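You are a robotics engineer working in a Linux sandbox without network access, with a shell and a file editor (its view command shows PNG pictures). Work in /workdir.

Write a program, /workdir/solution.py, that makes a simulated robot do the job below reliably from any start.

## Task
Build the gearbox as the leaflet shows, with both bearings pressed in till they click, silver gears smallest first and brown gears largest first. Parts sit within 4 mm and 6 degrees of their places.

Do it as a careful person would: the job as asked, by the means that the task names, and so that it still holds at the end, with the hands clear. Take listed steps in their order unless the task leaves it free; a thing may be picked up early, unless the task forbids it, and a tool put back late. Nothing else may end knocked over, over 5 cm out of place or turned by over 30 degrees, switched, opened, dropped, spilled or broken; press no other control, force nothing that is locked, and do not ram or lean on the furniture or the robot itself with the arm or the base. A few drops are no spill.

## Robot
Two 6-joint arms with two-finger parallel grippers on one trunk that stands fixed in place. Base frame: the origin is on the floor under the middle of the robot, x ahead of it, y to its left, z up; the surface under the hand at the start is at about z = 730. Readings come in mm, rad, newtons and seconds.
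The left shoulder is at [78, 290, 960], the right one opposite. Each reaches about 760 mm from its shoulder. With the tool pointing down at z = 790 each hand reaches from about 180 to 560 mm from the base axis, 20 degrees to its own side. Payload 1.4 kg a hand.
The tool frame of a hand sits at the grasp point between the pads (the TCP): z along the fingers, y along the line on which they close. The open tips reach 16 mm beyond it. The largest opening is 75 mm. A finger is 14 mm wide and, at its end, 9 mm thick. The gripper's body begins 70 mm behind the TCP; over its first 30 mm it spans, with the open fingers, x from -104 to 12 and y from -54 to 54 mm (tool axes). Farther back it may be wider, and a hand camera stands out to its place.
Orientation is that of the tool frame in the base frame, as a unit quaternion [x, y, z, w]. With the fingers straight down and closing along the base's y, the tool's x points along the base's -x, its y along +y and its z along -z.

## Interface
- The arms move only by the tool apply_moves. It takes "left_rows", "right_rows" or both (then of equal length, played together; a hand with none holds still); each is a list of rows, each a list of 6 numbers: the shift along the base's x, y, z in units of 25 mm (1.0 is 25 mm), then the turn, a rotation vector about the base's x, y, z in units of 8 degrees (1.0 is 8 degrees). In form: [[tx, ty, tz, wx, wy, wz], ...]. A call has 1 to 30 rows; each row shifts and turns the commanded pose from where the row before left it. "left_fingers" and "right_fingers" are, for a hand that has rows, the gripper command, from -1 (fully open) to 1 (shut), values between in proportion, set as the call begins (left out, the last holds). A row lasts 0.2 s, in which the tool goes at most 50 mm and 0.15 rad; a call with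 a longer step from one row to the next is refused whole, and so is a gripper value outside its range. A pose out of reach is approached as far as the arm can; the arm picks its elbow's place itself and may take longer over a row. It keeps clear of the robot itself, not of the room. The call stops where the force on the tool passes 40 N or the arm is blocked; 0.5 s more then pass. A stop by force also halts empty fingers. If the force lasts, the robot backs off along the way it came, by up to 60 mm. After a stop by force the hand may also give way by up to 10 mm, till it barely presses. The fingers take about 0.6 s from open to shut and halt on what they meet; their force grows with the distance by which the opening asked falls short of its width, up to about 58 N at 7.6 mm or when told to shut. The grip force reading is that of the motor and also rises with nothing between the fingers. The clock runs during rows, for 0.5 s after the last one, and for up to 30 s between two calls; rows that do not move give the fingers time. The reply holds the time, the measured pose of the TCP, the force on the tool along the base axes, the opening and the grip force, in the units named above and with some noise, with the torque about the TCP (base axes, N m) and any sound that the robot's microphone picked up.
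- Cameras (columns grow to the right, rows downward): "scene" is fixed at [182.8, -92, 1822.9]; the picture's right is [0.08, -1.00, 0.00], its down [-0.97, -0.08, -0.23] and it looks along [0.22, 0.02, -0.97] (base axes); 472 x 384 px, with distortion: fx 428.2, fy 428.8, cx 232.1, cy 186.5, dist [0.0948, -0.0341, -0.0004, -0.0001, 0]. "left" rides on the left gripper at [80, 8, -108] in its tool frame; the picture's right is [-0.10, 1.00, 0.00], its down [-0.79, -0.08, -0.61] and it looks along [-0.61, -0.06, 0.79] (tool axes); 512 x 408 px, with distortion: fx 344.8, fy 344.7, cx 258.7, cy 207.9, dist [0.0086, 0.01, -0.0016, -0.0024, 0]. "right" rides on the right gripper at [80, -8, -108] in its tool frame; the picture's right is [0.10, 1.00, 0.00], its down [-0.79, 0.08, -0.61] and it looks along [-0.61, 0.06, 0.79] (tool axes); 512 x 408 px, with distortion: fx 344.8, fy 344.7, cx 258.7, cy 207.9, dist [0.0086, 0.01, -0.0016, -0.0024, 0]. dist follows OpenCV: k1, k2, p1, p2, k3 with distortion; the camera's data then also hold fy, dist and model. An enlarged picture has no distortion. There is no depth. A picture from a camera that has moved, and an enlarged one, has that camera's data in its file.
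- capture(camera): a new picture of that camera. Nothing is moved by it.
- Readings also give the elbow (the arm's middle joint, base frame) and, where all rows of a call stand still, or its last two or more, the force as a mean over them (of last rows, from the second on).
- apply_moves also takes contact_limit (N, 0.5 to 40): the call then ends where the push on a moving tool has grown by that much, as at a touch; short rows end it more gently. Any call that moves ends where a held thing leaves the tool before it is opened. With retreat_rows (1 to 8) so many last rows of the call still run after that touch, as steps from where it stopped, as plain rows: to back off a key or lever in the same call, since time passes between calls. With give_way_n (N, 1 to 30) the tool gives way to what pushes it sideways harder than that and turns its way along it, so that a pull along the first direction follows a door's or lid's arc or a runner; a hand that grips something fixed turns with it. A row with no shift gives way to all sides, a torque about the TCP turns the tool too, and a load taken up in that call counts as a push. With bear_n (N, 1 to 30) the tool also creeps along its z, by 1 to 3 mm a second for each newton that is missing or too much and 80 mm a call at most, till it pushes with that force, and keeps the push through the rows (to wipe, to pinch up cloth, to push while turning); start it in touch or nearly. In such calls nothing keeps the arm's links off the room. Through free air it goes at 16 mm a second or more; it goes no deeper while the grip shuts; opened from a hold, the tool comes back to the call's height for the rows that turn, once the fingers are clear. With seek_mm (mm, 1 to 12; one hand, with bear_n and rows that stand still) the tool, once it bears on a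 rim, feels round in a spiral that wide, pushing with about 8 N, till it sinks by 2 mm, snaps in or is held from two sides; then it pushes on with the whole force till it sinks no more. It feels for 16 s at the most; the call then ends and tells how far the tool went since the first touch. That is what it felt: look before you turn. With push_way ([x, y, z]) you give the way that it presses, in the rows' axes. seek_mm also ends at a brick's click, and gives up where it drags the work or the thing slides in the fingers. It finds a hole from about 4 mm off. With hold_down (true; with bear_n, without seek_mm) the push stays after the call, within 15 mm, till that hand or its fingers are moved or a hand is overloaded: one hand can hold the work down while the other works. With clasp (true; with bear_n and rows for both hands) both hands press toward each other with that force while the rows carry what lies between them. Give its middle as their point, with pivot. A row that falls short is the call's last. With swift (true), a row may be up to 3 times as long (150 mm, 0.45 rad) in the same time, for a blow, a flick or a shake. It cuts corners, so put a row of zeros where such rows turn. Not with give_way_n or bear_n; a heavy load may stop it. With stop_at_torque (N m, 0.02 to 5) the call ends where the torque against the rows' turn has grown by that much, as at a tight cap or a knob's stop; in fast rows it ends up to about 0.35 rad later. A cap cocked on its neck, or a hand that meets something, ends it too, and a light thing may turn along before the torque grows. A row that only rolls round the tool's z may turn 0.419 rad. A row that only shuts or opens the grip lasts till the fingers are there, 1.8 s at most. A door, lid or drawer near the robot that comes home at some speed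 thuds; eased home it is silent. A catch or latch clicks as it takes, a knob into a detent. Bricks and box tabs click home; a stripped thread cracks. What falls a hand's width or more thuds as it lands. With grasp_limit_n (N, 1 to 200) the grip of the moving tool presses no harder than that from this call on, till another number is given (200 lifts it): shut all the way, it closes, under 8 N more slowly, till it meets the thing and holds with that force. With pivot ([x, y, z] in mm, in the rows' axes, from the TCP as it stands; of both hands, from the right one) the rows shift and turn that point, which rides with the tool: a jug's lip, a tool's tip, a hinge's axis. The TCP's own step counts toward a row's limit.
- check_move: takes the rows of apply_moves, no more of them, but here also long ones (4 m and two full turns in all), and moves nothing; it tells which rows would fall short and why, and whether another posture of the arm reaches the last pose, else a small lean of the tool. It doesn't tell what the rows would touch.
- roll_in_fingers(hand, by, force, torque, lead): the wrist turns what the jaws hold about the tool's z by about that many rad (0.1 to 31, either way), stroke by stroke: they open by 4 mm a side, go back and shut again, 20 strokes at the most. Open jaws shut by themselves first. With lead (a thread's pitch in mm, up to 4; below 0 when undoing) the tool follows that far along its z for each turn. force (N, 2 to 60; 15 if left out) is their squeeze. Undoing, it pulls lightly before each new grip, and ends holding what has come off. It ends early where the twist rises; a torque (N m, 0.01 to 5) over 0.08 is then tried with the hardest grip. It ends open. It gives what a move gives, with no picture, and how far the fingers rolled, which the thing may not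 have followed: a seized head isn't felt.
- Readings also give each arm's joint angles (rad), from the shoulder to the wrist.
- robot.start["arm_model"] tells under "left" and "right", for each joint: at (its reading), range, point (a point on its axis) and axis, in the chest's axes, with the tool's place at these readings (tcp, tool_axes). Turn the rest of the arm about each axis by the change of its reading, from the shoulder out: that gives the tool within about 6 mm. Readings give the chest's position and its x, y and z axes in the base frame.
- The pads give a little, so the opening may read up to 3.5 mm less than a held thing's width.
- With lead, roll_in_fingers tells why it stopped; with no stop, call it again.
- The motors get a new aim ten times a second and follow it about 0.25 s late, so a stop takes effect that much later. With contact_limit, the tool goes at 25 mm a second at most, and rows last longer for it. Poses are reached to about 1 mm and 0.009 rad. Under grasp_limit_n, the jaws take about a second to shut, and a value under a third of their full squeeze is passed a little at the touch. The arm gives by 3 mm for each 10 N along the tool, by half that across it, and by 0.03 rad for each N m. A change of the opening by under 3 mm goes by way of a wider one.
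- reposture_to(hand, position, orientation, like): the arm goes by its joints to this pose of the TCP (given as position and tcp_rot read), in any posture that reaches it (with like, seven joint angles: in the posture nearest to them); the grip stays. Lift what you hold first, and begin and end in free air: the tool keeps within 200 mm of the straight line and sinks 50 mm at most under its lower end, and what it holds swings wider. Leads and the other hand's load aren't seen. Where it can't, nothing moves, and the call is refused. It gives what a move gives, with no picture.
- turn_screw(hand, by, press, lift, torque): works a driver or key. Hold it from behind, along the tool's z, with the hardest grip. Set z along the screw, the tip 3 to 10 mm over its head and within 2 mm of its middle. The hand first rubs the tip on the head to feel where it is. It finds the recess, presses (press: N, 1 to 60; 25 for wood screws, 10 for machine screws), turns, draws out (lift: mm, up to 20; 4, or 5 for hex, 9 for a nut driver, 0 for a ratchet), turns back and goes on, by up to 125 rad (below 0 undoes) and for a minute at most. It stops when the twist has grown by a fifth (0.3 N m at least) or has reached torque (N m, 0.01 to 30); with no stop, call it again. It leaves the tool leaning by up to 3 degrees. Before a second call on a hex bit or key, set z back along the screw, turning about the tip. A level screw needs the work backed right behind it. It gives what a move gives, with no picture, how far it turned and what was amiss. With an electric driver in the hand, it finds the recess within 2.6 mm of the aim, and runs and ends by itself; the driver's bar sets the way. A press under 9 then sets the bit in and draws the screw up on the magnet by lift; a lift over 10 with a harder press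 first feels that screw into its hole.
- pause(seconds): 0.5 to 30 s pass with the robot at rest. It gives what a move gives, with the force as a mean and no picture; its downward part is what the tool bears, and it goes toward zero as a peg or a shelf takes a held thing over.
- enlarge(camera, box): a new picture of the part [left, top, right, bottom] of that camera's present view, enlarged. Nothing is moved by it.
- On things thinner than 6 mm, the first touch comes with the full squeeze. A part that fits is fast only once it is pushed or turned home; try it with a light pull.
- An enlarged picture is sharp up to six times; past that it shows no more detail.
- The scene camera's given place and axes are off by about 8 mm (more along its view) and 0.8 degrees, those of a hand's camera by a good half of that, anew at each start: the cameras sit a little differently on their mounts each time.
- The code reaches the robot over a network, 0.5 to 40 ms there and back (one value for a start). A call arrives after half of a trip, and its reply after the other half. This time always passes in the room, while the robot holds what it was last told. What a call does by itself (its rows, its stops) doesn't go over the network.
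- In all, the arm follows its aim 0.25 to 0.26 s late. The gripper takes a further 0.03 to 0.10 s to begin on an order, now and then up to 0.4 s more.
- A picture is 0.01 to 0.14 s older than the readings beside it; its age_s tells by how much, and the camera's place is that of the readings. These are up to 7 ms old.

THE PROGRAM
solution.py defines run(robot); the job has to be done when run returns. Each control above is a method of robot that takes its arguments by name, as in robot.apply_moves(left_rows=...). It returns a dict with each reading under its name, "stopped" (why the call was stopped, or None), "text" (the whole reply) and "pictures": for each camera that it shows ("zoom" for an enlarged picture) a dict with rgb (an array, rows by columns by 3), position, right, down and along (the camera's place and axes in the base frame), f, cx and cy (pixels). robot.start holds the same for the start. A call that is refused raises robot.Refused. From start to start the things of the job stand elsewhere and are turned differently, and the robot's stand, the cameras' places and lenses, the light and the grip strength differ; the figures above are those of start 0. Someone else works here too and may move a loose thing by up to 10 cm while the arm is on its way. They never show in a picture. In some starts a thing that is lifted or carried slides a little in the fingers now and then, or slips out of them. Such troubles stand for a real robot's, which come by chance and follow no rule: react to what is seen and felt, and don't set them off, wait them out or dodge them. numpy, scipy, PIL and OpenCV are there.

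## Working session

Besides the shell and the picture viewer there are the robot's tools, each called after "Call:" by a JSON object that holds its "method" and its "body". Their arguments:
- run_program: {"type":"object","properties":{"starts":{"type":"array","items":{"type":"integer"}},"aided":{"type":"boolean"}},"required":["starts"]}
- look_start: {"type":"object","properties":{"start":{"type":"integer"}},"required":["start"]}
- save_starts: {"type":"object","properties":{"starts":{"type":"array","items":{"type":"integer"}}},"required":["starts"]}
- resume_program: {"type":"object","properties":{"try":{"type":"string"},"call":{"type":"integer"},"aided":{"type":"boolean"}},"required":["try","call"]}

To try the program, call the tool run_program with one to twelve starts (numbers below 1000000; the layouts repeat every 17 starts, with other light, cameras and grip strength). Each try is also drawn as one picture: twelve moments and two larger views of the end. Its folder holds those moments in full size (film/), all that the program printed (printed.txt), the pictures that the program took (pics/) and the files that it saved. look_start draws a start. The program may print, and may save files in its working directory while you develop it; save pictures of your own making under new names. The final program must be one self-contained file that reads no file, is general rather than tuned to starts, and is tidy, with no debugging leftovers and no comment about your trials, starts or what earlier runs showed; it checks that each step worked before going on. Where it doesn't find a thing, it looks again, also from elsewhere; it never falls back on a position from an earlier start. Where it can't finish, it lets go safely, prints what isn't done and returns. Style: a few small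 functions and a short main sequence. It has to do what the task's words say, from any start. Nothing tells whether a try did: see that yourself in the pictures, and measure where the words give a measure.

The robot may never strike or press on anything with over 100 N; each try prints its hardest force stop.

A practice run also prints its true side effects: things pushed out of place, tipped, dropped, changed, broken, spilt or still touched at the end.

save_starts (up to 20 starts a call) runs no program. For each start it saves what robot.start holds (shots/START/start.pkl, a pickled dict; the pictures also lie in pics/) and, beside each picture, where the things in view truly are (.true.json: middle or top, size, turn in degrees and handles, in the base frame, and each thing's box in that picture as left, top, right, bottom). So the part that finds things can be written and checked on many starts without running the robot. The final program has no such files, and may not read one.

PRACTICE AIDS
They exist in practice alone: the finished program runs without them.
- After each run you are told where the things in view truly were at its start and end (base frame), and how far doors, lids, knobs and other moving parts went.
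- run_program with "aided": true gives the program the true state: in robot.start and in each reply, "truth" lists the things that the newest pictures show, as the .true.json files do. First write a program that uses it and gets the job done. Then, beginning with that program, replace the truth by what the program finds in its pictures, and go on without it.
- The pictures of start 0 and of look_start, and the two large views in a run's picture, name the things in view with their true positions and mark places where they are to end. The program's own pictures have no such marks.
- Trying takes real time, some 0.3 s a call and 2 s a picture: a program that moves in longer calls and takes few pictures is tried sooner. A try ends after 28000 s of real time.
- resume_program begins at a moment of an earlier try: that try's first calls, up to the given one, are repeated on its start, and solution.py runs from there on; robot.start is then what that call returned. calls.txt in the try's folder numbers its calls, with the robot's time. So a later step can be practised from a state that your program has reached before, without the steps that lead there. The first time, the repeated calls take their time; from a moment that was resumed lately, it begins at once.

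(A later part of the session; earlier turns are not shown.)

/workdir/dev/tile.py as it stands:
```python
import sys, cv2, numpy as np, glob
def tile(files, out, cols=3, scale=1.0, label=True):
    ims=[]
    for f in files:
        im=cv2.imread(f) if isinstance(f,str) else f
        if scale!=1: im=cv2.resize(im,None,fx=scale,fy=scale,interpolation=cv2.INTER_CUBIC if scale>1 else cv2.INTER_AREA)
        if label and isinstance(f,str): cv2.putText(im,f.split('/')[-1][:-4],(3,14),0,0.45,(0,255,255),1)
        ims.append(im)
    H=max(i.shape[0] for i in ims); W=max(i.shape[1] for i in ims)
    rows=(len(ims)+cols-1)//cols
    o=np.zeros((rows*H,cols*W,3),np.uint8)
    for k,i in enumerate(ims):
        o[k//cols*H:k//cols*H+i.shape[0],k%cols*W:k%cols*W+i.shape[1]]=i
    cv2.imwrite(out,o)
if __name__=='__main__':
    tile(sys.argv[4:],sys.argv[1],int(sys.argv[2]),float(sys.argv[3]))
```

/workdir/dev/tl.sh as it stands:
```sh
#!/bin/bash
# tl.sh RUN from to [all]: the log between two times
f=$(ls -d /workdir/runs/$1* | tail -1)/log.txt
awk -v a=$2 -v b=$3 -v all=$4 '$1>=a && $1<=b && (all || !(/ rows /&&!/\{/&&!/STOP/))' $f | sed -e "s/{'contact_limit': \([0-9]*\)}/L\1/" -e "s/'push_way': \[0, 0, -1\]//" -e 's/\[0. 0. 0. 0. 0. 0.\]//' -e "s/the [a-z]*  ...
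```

View /workdir/runs/042_start110/film.png

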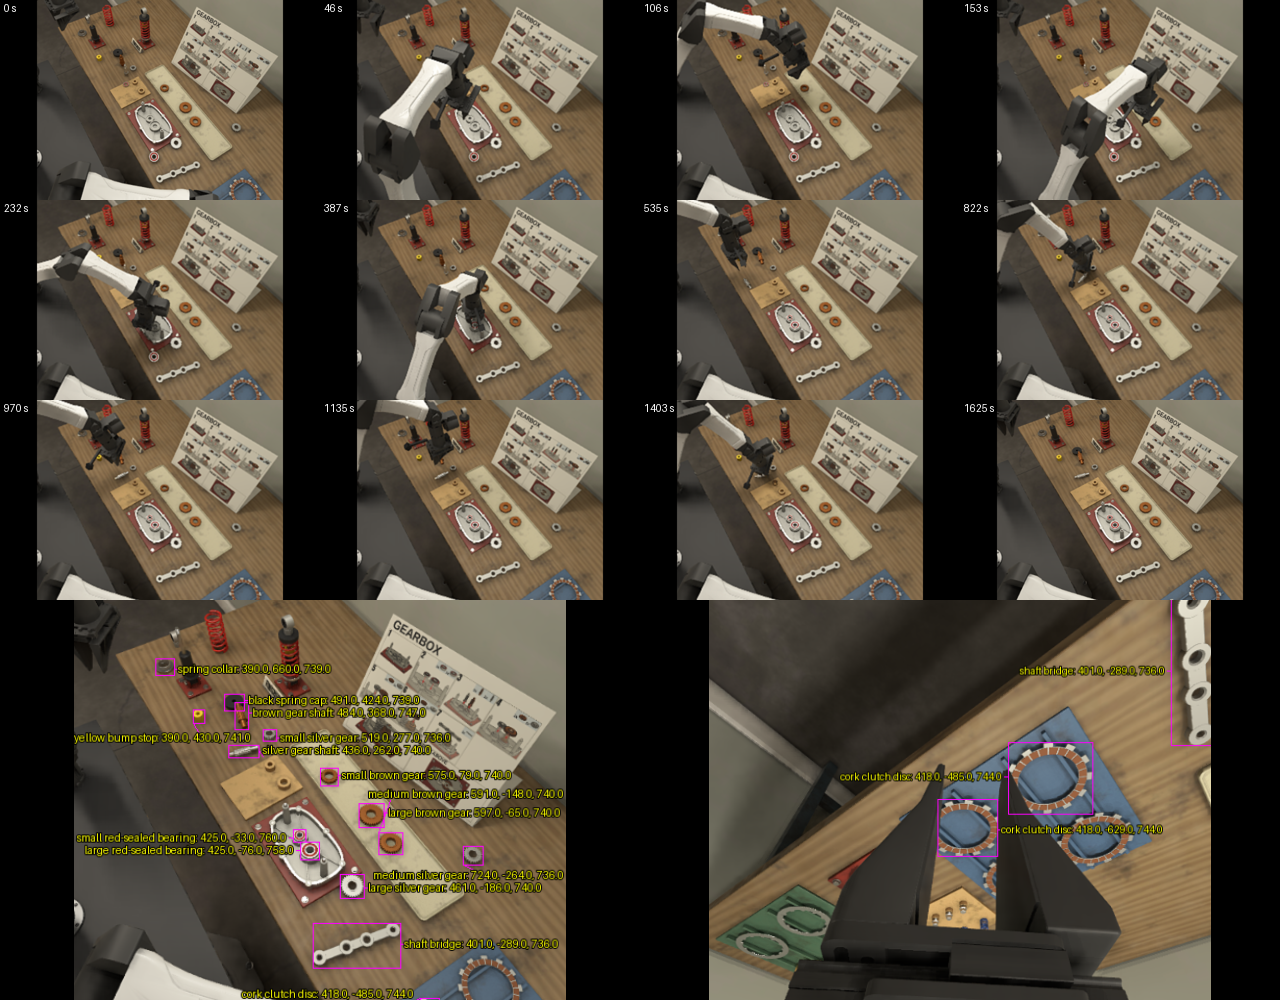

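```bash
cd /workdir/dev; ./tl.sh 042_start110 390 430 all | cut -c1-220; grep -E "==|plan|PRINT|hold |find|map" ../runs/042_start110/log.txt | cut -c1-170 | sed -n '91,260p' | grep -v find# | cut -c1-140
```

```text
 390.5 r rows 1 [0.1 0.5 3.6 0. 0. -0. ] -> [422.7 -61.2 857.2] F [-0.1 0. -1.2] w 25.6 s0.00 
 390.5 == inspect large bearing calls 215
 390.5 see#91 housing 0.80 c1.0 [420.2 -39.4 751.4] d [0.3 -0.6 1.4] tilt 0.1
 390.5 see#92 large bearing 0.96 c1.0 [419.7 -60.3 757.4] d [-0.2 0.5 -1.7] tilt 0.7
 390.5 MISFIT large bearing True [-0.1 0.2 -0.6] 0.0
 390.5 == pick silver shaft calls 217
 390.5 plan silver shaft cost 1.3 left slant 20 off 0 pitch 25 head 59 skew 0 play 14 at [454.8 274.5 763.9]
 398.5 r rows 23 [-215.3 -390.1 143.6 0.7 -0.7 -114.9] -> [209.4 -449.1 1002.5] F [1.1 -1.9 1.2] w 25.6 s0.52 
 401.8 l rows 13 [239.5 -159.7 -126.3 -0.6 0.3 -48.4] -> [450.3 267.9 875.9] F [-2.9 0.7 -0.5] w 18.6 s0.00 
 401.8 see#93 silver shaft 0.62 c1.0 [453.9 279.5 765.6] d [-0.9 5. 1.7] tilt 0.7
 401.8 plan silver shaft cost 1.0 left slant 20 off 0 pitch 20 head 1 skew 0 play 14 at [453.9 279.5 765.6]
 408.4 l rows 5 [-12. 9. -19.7 0.4 -20.1 3.8] -> [434.4 278.3 856.9] F [2. -0.7 0. ] w 18.6 s0.00 
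 411.6 l rows 3 fingers 0.18 -> [438.5 277.6 858.5] F [-2.4 -0.1 -0.6] w 30.6 s0.00 
 414.6 l rows 8 [11.4 1.6 -19. -0.3 -0.8 0.5] L14 -> [448.7 281.3 839. ] F [0.3 0.7 1.3] w 30.6 s0.00 
 414.6 see#95 silver shaft 0.61 c1.0 [456.6 278. 764.8] d [2.6 -1.5 -0.8] tilt 1.2
 416.9 l rows 7 [2.2 -3.8 -18.2 -0. 1.1 0. ] L14 -> [449.9 276.6 820.5] F [-0.3 0.5 2.2] w 30.6 s0.00 
 416.9 see#96 silver shaft 0.61 c1.0 [456. 276.1 764.2] d [-0.5 -1.8 -0.6] tilt 1.3
 416.9 steer off 0.80
 419.5 l rows 9 [-0.1 -0.8 -38.3 -0. 0. -0. ] L14 -> [451.2 275.5 781.3] F [-0.7 0.1 0.2] w 30.6 s0.00 
 419.5 see#97 silver shaft 0.60 c1.0 [456.1 276.1 763.6] d [0. 0. -0.6] tilt 1.5
 421.5 l rows 5 fingers 1 -> [451.8 275.6 783.4] F [-1.4 -0.2 4.5] w 15.2 s0.00 
 425.8 l rows 3 fingers 0.18 -> [453.5 276.6 869.2] F [0.2 -0.6 0.8] w 30.0 s0.00 
 425.8 PRINT Trying again: the silver shaft is not where it should be.
 425.8 == survey
 428.9 l rows 5 [-15.5 -0.1 31.2 -0.3 20. -4.1] -> [441.5 275.7 894.7] F [-4.2 0.5 -1.5] w 30.0 s0.00 
 428.9 find#98 silver shaft 0.57 [454. 365. 774.] t46 | 0.56 [460. 368. 764.] t50 | 0.51 [479. 387. 737.] t17
 428.9 see#99 silver shaft 0.39 c0.0 [454. 366.6 774.5] d [0.4 1.6 0.3] tilt 42.3
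 428.9 see#100 silver shaft 0.38 c0.0 [456.3 366.4 771. ] d [-4.1 -1.9 7.1] tilt 42.0
 428.9 see#101 silver shaft 0.60 c0.7 [489.4 394.1 714.2] d [10.7 7.5 -22.4] tilt 16.5
 428.9 map silver shaft [489 394 714] 0.60; brown shaft [468 349 762] 0.73; large brown gear [594 -46 739] 0.83; small silver gear [501 296 731] 0.91; medium brown gear [588 -129 739] 0.86; medium sil
 428.9 == pick silver shaft calls 241
 428.9 plan silver shaft cost 519.4 left slant 25 off 0 pitch 26 head -103 skew 0 play 14 at [489.4 394.1 714.2]
 712.7 PRINT Trying again: can't tell how the silver shaft sits in the fingers.
 712.7 == deliver left silver shaft calls 414
 712.7 == set_down left calls 414
 749.4 == pick silver shaft calls 431
 749.4  plan silver shaft cost 0.7 left slant 20 off 0 pitch 20 head -25 skew 0 play 14 at [440.  280.9 756.2]
 754.0  plan silver shaft cost 1.0 left slant 20 off 0 pitch 19 head -8 skew 0 play 14 at [428.7 286.3 728.2]
 783.8 PRINT Trying again: the fingers did not get down round the silver shaft.
 790.8 == pick silver shaft calls 460
 790.8  plan silver shaft cost 2.3 left slant 20 off 0 pitch 41 head 41 skew 0 play 14 at [442.7 281.2 718.2]
 796.4  plan silver shaft cost 1.9 left slant 20 off 0 pitch 27 head 46 skew 0 play 14 at [457.5 277.9 690.9]
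 828.7 PRINT Trying again: the fingers did not get down round the silver shaft.
 835.7 == pick silver shaft calls 489
 835.7  plan silver shaft cost 2.6 left slant 20 off 0 pitch 24 head 87 skew 0 play 14 at [457.5 277.9 690.9]
 841.2  plan silver shaft cost 1.6 left slant 20 off 0 pitch 27 head -3 skew 0 play 14 at [454.4 256.7 650.7]
 867.0 PRINT Trying again: the hand did not get over the silver shaft.
 874.0 == pick silver shaft calls 514
 874.0  plan silver shaft cost 2.0 left slant 20 off 0 pitch 7 head 82 skew 0 play 14 at [454.4 256.7 650.7]
 877.9  plan silver shaft cost 2.1 left slant 20 off 0 pitch 14 head 77 skew 0 play 14 at [453.8 248.6 627.1]
 905.4 PRINT Trying again: the hand did not get over the silver shaft.
 912.5 == pick silver shaft calls 539
 912.5  plan silver shaft cost 3.3 left slant 20 off 0 pitch 21 head 39 skew 0 play 14 at [453.8 248.6 627.1]
 919.4  plan silver shaft cost 2.9 left slant 15 off 0 pitch 23 head -39 skew 0 play 14 at [460.5 267.6 621. ]
 944.8 PRINT Trying again: the hand did not get over the silver shaft.
 951.9 == pick silver shaft calls 564
 951.9  plan silver shaft cost 3.4 left slant 20 off 0 pitch 22 head 34 skew 0 play 14 at [460.5 267.6 621. ]
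 959.3  plan silver shaft cost 4.4 left slant 20 off 0 pitch 20 head 29 skew 0 play 14 at [451.2 277.2 645.2]
 988.0 PRINT Trying again: the hand did not get over the silver shaft.
 995.1 == pick silver shaft calls 589
 995.1  plan silver shaft cost 6.8 left slant 5 off 0 pitch 10 head -93 skew 0 play 14 at [451.2 277.2 645.2]
1000.7  plan silver shaft cost 6.3 left slant 5 off 0 pitch 11 head -89 skew 0 play 14 at [446.8 274.4 646.7]
1032.3 PRINT Trying again: the hand did not get over the silver shaft.
1038.9 == pick silver shaft calls 614
1038.9  plan silver shaft cost 10.1 left slant 15 off 0 pitch 10 head 91 skew 0 play 14 at [446.8 274.4 646.7]
1048.2  plan silver shaft cost 8.8 left slant 25 off 0 pitch 26 head 87 skew 0 play 14 at [444.7 278.9 653.5]
1079.7 PRINT Trying again: the hand did not get over the silver shaft.
1086.1 == pick silver shaft calls 639
1086.1  plan silver shaft cost 11.2 left slant 15 off 0 pitch 19 head -56 skew 0 play 14 at [444.7 278.9 653.5]
1096.5  plan silver shaft cost 7.3 left slant 20 off 0 pitch 22 head 4 skew 0 play 14 at [459.1 276.3 621.5]
1122.6 PRINT Trying again: the hand did not get over the silver shaft.
1129.7 == pick silver shaft calls 664
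1129.7  plan silver shaft cost 8.2 left slant 20 off 0 pitch 19 head 54 skew 0 play 14 at [459.1 276.3 621.5]
1134.5  plan silver shaft cost 8.4 left slant 20 off 0 pitch 20 head 52 skew 0 play 14 at [456.8 275.9 621.9]
1161.3 PRINT Trying again: the hand did not get over the silver shaft.
1167.7 == pick silver shaft calls 689
1167.7  plan silver shaft cost 9.6 left slant 15 off 0 pitch 18 head -70 skew 0 play 14 at [456.8 275.9 621.9]
1173.8  plan silver shaft cost 10.2 left slant 15 off 0 pitch 19 head -57 skew 0 play 14 at [459.6 278.7 622.5]
1202.0 PRINT Trying again: the hand did not get over the silver shaft.
1208.7 == pick silver shaft calls 714
1208.7  plan silver shaft cost 10.5 left slant 5 off 0 pitch 8 head -107 skew 0 play 14 at [459.6 278.7 622.5]
1216.2  plan silver shaft cost 11.5 left slant 5 off 0 pitch 9 head -107 skew 0 play 14 at [452.7 275.2 621.7]
1247.1 PRINT Trying again: the hand did not get over the silver shaft.
1254.6 == pick silver shaft calls 739
1254.6  plan silver shaft cost 12.8 left slant 15 off 0 pitch 11 head 94 skew 0 play 14 at [452.7 275.2 621.7]
1263.9  plan silver shaft cost 12.6 left slant 5 off 0 pitch 5 head 100 skew 0 play 14 at [454.5 272.  624.9]
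1293.6 PRINT Trying again: the hand did not get over the silver shaft.
1300.3 == pick silver shaft calls 764
1300.3  plan silver shaft cost 14.2 left slant 40 off 0 pitch 47 head -19 skew 0 play 14 at [454.5 272.  624.9]
1310.2  plan silver shaft cost 14.8 left slant 40 off 0 pitch 44 head 18 skew 0 play 14 at [454.4 278.7 642.6]
1335.7 PRINT Trying again: the hand did not get over the silver shaft.
1343.2 == pick silver shaft calls 782
1343.2  plan silver shaft cost 15.5 left slant 40 off 0 pitch 42 head -24 skew 0 play 14 at [454.4 278.7 642.6]
1349.3  plan silver shaft cost 10.1 left slant 20 off 0 pitch 24 head -18 skew 0 play 14 at [461.5 283.  602.4]
1374.0 PRINT Trying again: the hand did not get over the silver shaft.
1381.1 == pick silver shaft calls 807
1381.1  plan silver shaft cost 11.2 left slant 25 off 0 pitch 25 head 84 skew 0 play 14 at [461.5 283.  602.4]
1386.8  plan silver shaft cost 4.5 left slant 20 off 0 pitch 26 head 37 skew 0 play 14 at [479.7 277.  570.4]
1410.4 PRINT Trying again: the hand did not get over the silver shaft.
1416.6 == pick silver shaft calls 825
1416.6  plan silver shaft cost 4.5 left slant 20 off 0 pitch 23 head 89 skew 0 play 14 at [479.7 277.  570.4]
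1422.0  plan silver shaft cost 7.0 left slant 15 off 0 pitch 13 head -82 skew 0 play 14 at [469.6 275.9 584.3]
1450.4 PRINT Trying again: the hand did not get over the silver shaft.
1457.9 == pick silver shaft calls 850
1457.9  plan silver shaft cost 8.7 left slant 20 off 0 pitch 22 head 78 skew 0 play 14 at [469.6 275.9 584.3]
1465.5  plan silver shaft cost 7.4 left slant 20 off 0 pitch 22 head 87 skew 0 play 14 at [474.  279.2 586.5]
1492.9 PRINT Trying again: the hand did not get over the silver shaft.
1499.3 == pick silver shaft calls 868
1499.3  plan silver shaft cost 12.2 left slant 15 off 0 pitch 15 head 7 skew 0 play 14 at [474.  279.2 586.5]
1507.9  plan silver shaft cost 8.7 left slant 20 off 0 pitch 23 head -43 skew 0 play 14 at [473.8 274.  574.4]
1532.0 PRINT Trying again: the hand did not get over the silver shaft.
1538.2 == pick silver shaft calls 886
1538.2  plan silver shaft cost 10.0 left slant 15 off 0 pitch 15 head -103 skew 0 play 14 at [473.8 274.  574.4]
1544.5  plan silver shaft cost 9.4 left slant 15 off 0 pitch 18 head 6 skew 0 play 14 at [474.6 273.1 574.3]
1569.9 PRINT Trying again: the hand did not get over the silver shaft.
1577.0 == pick silver shaft calls 911
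1577.0  plan silver shaft cost 11.0 left slant 15 off 0 pitch 15 head -105 skew 0 play 14 at [474.6 273.1 574.3]
1582.4  plan silver shaft cost 11.6 left slant 15 off 0 pitch 15 head -106 skew 0 play 14 at [475.2 273.2 577.3]
1609.7 PRINT Trying again: the hand did not get over the silver shaft.
1616.0 PRINT Stopped, as the silver shaft could not be brought to its place. Not built in: silver shaft, brown shaft, large brown gear, smal
```

```bash
cd /workdir/dev; cat lv.py; cat lib.py | head -60
```

```text
from lib import *
import os
run=sorted(glob.glob('/workdir/runs/'+sys.argv[1]+'*'))[-1]; P={p.name:p for p in leaflet_parts()+[Housing()]}; ims=[]
args=[a for a in sys.argv[2:] if '=' not in a]; opt=dict(a.split('=') for a in sys.argv[2:] if '=' in a); S=float(opt.get('z',1))
for n in args:
    raw=n.endswith('r'); n=n.rstrip('r')
    v=unpack(pickle.load(open(f'{run}/v/{n}.pkl','rb'))); im=draw(v,None,None,S); tag=n
    if os.path.exists(f'{run}/v/{n}.fit') and not raw:
        name,T,T0,sc,slack,sh=pickle.load(open(f'{run}/v/{n}.fit','rb')); draw(v,P[name],T,S,(0,255,0),im); tag+=f' {name} {sc:.2f}'
        v.shown=np.unpackbits(sh)[:v.shown.size].reshape(v.shown.shape); shade(v,im)
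    cv2.putText(im,tag,(3,14),0,.5,(0,255,255),1); ims.append(im)
tile(ims,'/workdir/dev/t.png',int(opt.get('c',3)),float(opt.get('s',1)))
import glob, json, pickle, sys, time
src=''.join(open(f).read() for f in sorted(glob.glob('/workdir/src/[a-y]_*.py')))
exec(compile(src,'/workdir/dev/all.py','exec')); open('/workdir/dev/all.py','w').write(src)
from tile import tile
np.set_printoptions(precision=2,suppress=True,linewidth=200)
cv2.setNumThreads(1)
def camT(p):
    T=np.eye(4); T[:3,:3]=Rotation.from_matrix(np.c_[p['right'],p['down'],p['along']]).as_matrix(); T[:3,3]=p['position']; return T
def loadpic(f):
    p=json.load(open(f[:-4]+'.json')); p['rgb']=cv2.imread(f)[:,:,::-1].copy(); return p
def draw(view,thing,T,s=1,col=(0,255,0),im=None):
    if im is None: im=cv2.resize(view.rgb[:,:,::-1],None,fx=s,fy=s,interpolation=cv2.INTER_CUBIC)
    if thing is None: return im
    T=thing.facing(T,view.eye); c=view.cosines(thing,T[None]); E=np.vstack([e[thing.visible(g,c)[0]>0] for g,e in enumerate(thing.outline)])
    for u in (view.pixels(carry(T,E[:,:3]))+.5)*s-.5:
        if np.abs(u).max()<1e4: cv2.circle(im,(int(u[0]*16),int(u[1]*16)),12,col,-1,cv2.LINE_AA,4)
    return im
def short(n): return n.replace('red-sealed ','').replace('gear shaft','shaft').replace('shaft bridge','bridge')
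def unpack(e,w=None):
    v=View(dict(rgb=cv2.imdecode(e['jpg'],1),f=e['f'],cx=e['cx'],cy=e['cy']),e['camera']); v.hide([carry(e['tool'],l) for l in hand_lumps(e['w'])[:6]]); return v
def shade(v,im):
    s=im.shape[1]/v.shown.shape[1]; c=cv2.findContours((v.shown>0).astype(np.uint8),cv2.RETR_LIST,cv2.CHAIN_APPROX_SIMPLE)[0]
    return cv2.drawContours(im,[(k*s).astype(int) for k in c],-1,(255,128,0),1)
def truth(layout):
    T={}
    for f in glob.glob(f'/workdir/shots/{layout%17}/pics/*.true.json'):
        d=json.load(open(f)); d=d if isinstance(d,list) else d.get('things',d)
        for t in d: T[short(t['name'])]=t
    return T
```

```bash
cd /workdir/dev; python3 lv.py 042_start110 97 98r 101 135r 136 137 138 139 140 c=3 s=0.8; ./tl.sh 042_start110 514 560 all | cut -c1-200
```

```text
 514.1 l rows 6 [-132.8 0.1 2.7 0.8 5.8 -4.4] -> [316.4 242.6 942.3] F [3.3 -0.5 0.2] w 30.0 s0.00 
 514.1 find#135 silver shaft 0.62 [350. 272. 727.] t94 | 0.57 [328. 272. 787.] t27 | 0.52 [342. 273. 739.] t94
 514.1 see#136 silver shaft 0.74 c1.0 [345.9 272.8 738.2] d [-4. 0.8 11.5] tilt 94.1
 514.1 map silver shaft [346 273 738] 0.74; brown shaft [468 349 762] 0.73; large brown gear [594 -46 739] 0.83; small silver gear [498 298 731] 0.91; medium brown gear [588 -129 739] 0.86; medium sil
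 514.1 == pick silver shaft calls 307
 514.1 plan silver shaft cost 45.5 left slant -90 off 0 pitch 10 head -88 skew 0 play 14 at [345.9 272.8 738.2]
 523.1 l rows 3 [18.4 28.9 -74.4 -0.1 -0.7 8.3] -> [334. 270.4 866.5] F [-2.6 0.9 0.3] w 30.0 s0.00 
 523.1 see#137 silver shaft 0.68 c1.0 [343.4 274.1 737.4] d [-2.4 1.4 -0.7] tilt 96.0
 523.1 plan silver shaft cost 39.5 left slant 100 off 0 pitch 4 head 91 skew 0 play 14 at [343.4 274.1 737.4]
 534.9 l rows 23 [8.6 8.1 -9.2 6.8 -5.8 96.5] -> [345.1 278.5 860.4] F [1.9 0.3 -0.1] w 30.0 s0.22 
 537.0 l rows 3 fingers 0.18 -> [345.3 278.5 860.3] F [2.7 0.8 0. ] w 30.0 s0.23 
 542.3 l rows 19 [-2.3 2.8 -74.3 0.3 -0.5 -0.2] L14 -> [344.2 284.1 787.7] F [0.7 -1.1 -0.3] w 30.0 s0.22 
 542.3 see#139 silver shaft 0.66 c1.0 [346.6 274.5 734.1] d [3.2 0.3 -3.3] tilt 93.4
 544.7 l rows 8 [2.5 -3.4 -21.3 2.6 0.7 0.5] L14 -> [345.9 281.2 766.9] F [0.9 0.7 1.1] w 30.0 s0.27 
 544.7 see#140 silver shaft 0.64 c1.0 [346.7 271.1 734.2] d [0.1 -3.4 0.1] tilt 93.4
 546.8 l rows 6 [0.9 -2.6 0.2 0.1 -0.3 0.5] L14 -> [345.6 278.7 765.7] F [-0.5 0.6 0.6] w 30.0 s0.32 
 546.8 see#141 silver shaft 0.65 c1.0 [348.2 272.7 735.4] d [1.5 1.6 1.2] tilt 93.5
 546.8 steer off 0.67
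 549.3 l rows 5 [0.6 0. -21.2 0. 0. -0. ] L14 -> [347.2 279.3 745.3] F [0.6 0.5 0.9] w 30.0 s0.31 
 549.3 see#142 silver shaft 0.65 c1.0 [347.2 272.3 735.5] d [-1. -0.3 0.1] tilt 94.1
 551.3 l rows 5 fingers 1 -> [347.2 278.5 744.5] F [0.7 0.8 3.5] w 15.4 s0.32 
 555.9 l rows 3 fingers 0.18 -> [350.6 278.1 844.3] F [-2.2 0.5 -0.3] w 30.2 s0.32 
 555.9 PRINT Trying again: the silver shaft is not where it should be.
 558.4 l rows 2 [0. 0. 15.3 -0. 0. 0. ] -> [351.4 278.9 857.1] F [0.1 0.5 -1.9] w 30.2 s0.32 
 559.1 l rows 1 [-0.1 -0.2 2.6 0. -0. -0. ] -> [351.7 277.4 860.5] F [0.7 0.3 -1.4] w 30.2 s0.33 
 559.1 == survey
```

View /workdir/dev/t.png

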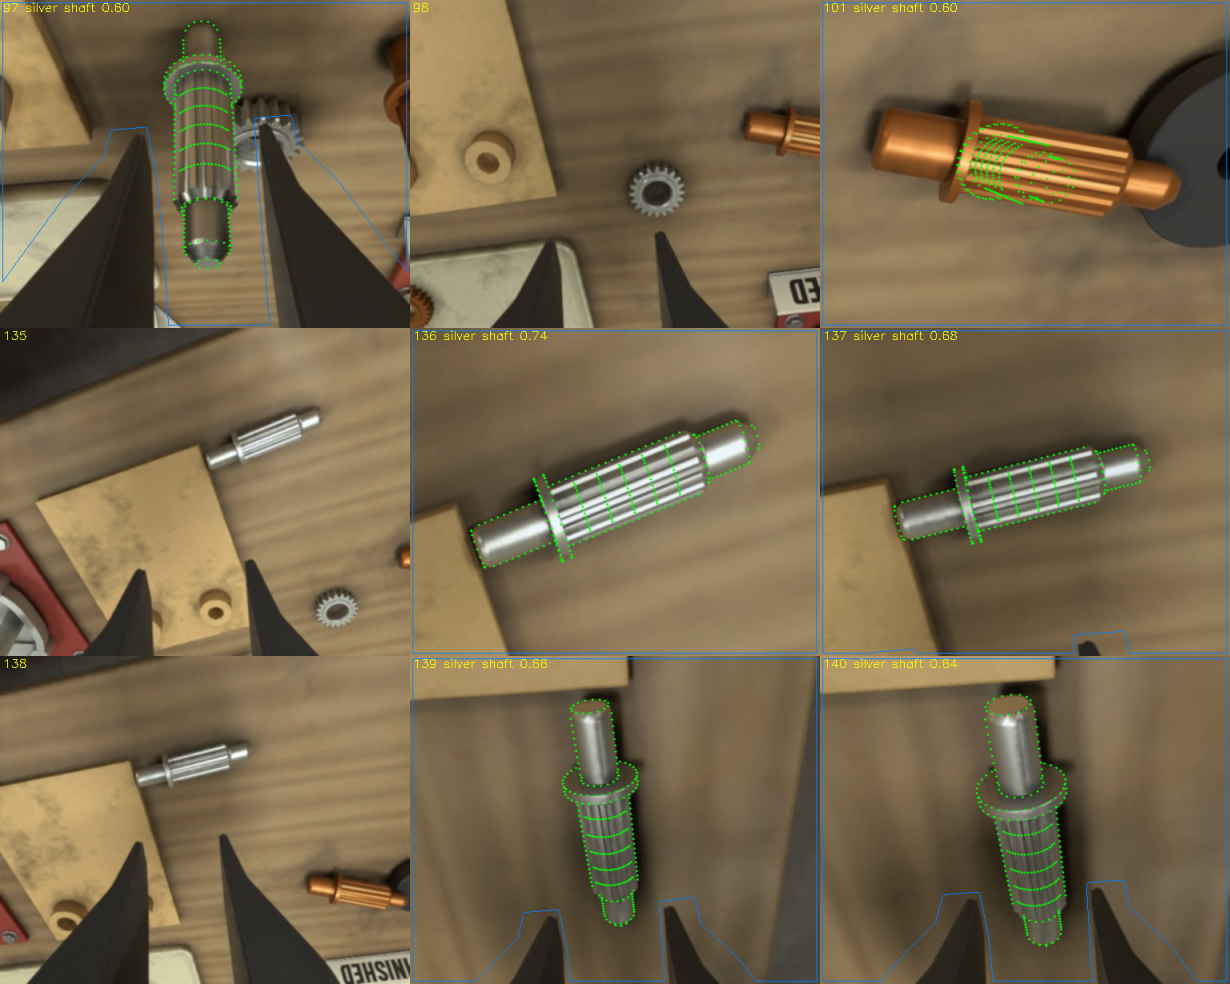

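```bash
cd /workdir/dev; ./tl.sh 042_start110 559 760 all | grep -E "see#|find#|PRINT|==" | cut -c1-170; python3 lv.py 042_start110 143r 144 145r 146 154r 155 156 158 171 c=3 s=0.8
```

```text
 559.1 == survey
 566.2 find#143 silver shaft 0.63 [371. 252. 740.] t45 | 0.58 [464. 374. 747.] t59 | 0.54 [380. 249. 728.] t101
 566.2 see#144 silver shaft 0.51 c1.0 [380.4 249. 723.4] d [9.1 -2.8 -16.4] tilt 48.2
 572.9 find#145 silver shaft 0.58 [365. 241. 751.] t100 | 0.56 [380. 249. 738.] t96 | 0.56 [491. 402. 738.] t54
 572.9 see#146 silver shaft 0.66 c1.0 [380.6 250.1 737.2] d [15.4 9.5 -13.8] tilt 96.0
 582.2 find#147 silver shaft 0.56 [374. 253. 735.] t62 | 0.53 [369. 264. 751.] t53 | 0.50 [471. 233. 768.] t65
 588.4 find#148 silver shaft 0.68 [586. 392. 743.] t49 | 0.58 [541. 383. 765.] t48 | 0.58 [442. 372. 761.] t75
 588.4 see#149 silver shaft 0.37 c1.0 [586.9 393. 741.1] d [0.6 0.6 -1.7] tilt 49.6
 588.4 see#150 silver shaft 0.34 c1.0 [561. 388.2 751.8] d [19.9 5.2 -13. ] tilt 48.0
 588.4 see#151 silver shaft 0.37 c0.0 [442.9 373.9 759.9] d [0.7 1.5 -1.2] tilt 75.6
 588.4 see#152 silver shaft 0.39 c0.0 [451.5 370.8 752. ] d [-5.4 -2.5 4.2] tilt 67.3
 588.4 see#153 silver shaft 0.38 c0.0 [459.5 373.7 746.8] d [4.1 1.2 -1.8] tilt 68.0
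 595.4 find#154 silver shaft 0.61 [369. 249. 752.] t33 | 0.54 [362. 254. 770.] t39 | 0.51 [375. 251. 743.] t89
 595.4 == pick silver shaft calls 351
 603.1 see#155 silver shaft 0.51 c1.0 [376.8 246.4 741.7] d [7.7 -2.9 -10.5] tilt 32.2
 603.1 see#157 brown shaft 0.76 c0.2 [475.3 386.2 744. ] d [-11.6 -6.2 15.2] tilt 77.0
 620.1 see#158 silver shaft 0.46 c1.0 [374.5 248.8 734.4] d [-2.3 2.4 -7.3] tilt 41.3
 622.7 see#159 silver shaft 0.40 c1.0 [379.6 252.7 729. ] d [5.1 3.9 -5.4] tilt 44.2
 622.7 PRINT Trying again: the silver shaft is not where it should be.
 630.5 == survey
 637.0 find#160 silver shaft 0.59 [373. 250. 742.] t101 | 0.52 [369. 252. 751.] t35 | 0.51 [367. 250. 755.] t42
 637.0 see#161 silver shaft 0.70 c1.0 [374.4 250.5 742.6] d [1.7 0.4 0.8] tilt 101.1
 644.2 find#162 silver shaft 0.60 [380. 250. 737.] t96 | 0.57 [371. 243. 745.] t98 | 0.41 [522. 212. 756.] t48
 654.1 find#163 silver shaft 0.62 [369. 263. 752.] t54 | 0.59 [366. 269. 762.] t52 | 0.58 [374. 254. 739.] t60
 660.9 find#164 silver shaft 0.57 [364. 251. 744.] t57 | 0.53 [378. 251. 735.] t96 | 0.49 [476. 62. 749.] t99
 666.8 find#165 silver shaft 0.61 [366. 249. 755.] t32 | 0.46 [389. 80. 773.] t35 | 0.44 [370. 232. 745.] t141
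 672.3 find#166 silver shaft 0.43 [633. 32. 751.] t122 | 0.39 [584. 60. 783.] t65 | 0.34 [632. 45. 754.] t117
 672.3 == pick silver shaft calls 387
 678.6 see#167 silver shaft 0.54 c1.0 [380.2 242.6 731.2] d [13.7 -6. -23.8] tilt 30.2
 693.2 see#169 silver shaft 0.26 c1.0 [381.1 239.9 719.4] d [0.9 -2.7 -11.8] tilt 47.6
 695.6 see#170 silver shaft 0.09 c1.0 [385. 229.1 732.6] d [4.7 -13.5 1.4] tilt 43.0
 697.8 see#171 silver shaft 0.05 c1.0 [374.2 248.2 727.1] d [-6.1 5.7 -4.1] tilt 36.8
 700.4 see#172 silver shaft 0.02 c1.0 [381.2 239.9 731.7] d [1. -2.7 0.5] tilt 31.6
 701.5 see#173 silver shaft 0.02 c0.9 [378.5 239.4 739.2] d [-1.7 -3.2 8. ] tilt 35.1
 702.7 see#174 silver shaft 0.04 c1.0 [368.7 246.7 738.3] d [-11.6 4.2 7.1] tilt 32.9
 703.7 see#175 silver shaft 0.04 c1.0 [376. 240. 728.4] d [-4.2 -2.6 -2.8] tilt 30.3
 712.7 == deliver left silver shaft calls 412
 712.7 see#176 silver shaft 0.20 c1.0 [377.1 243.2 878.1] d [0.6 -1.7 -1.1] tilt 37.2
 712.7 see#176 silver shaft 0.18 c1.0 [362.7 253.3 881.2] d [-13.8 8.4 1.9] tilt 34.9
 712.7 PRINT Trying again: can't tell how the silver shaft sits in the fingers.
 712.7 == deliver left silver shaft calls 414
 712.7 == set_down left calls 414
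 749.4 == pick silver shaft calls 431
 754.0 see#177 silver shaft 0.53 c1.0 [428.7 286.3 728.2] d [-11.3 5.4 -28. ] tilt 6.0
```

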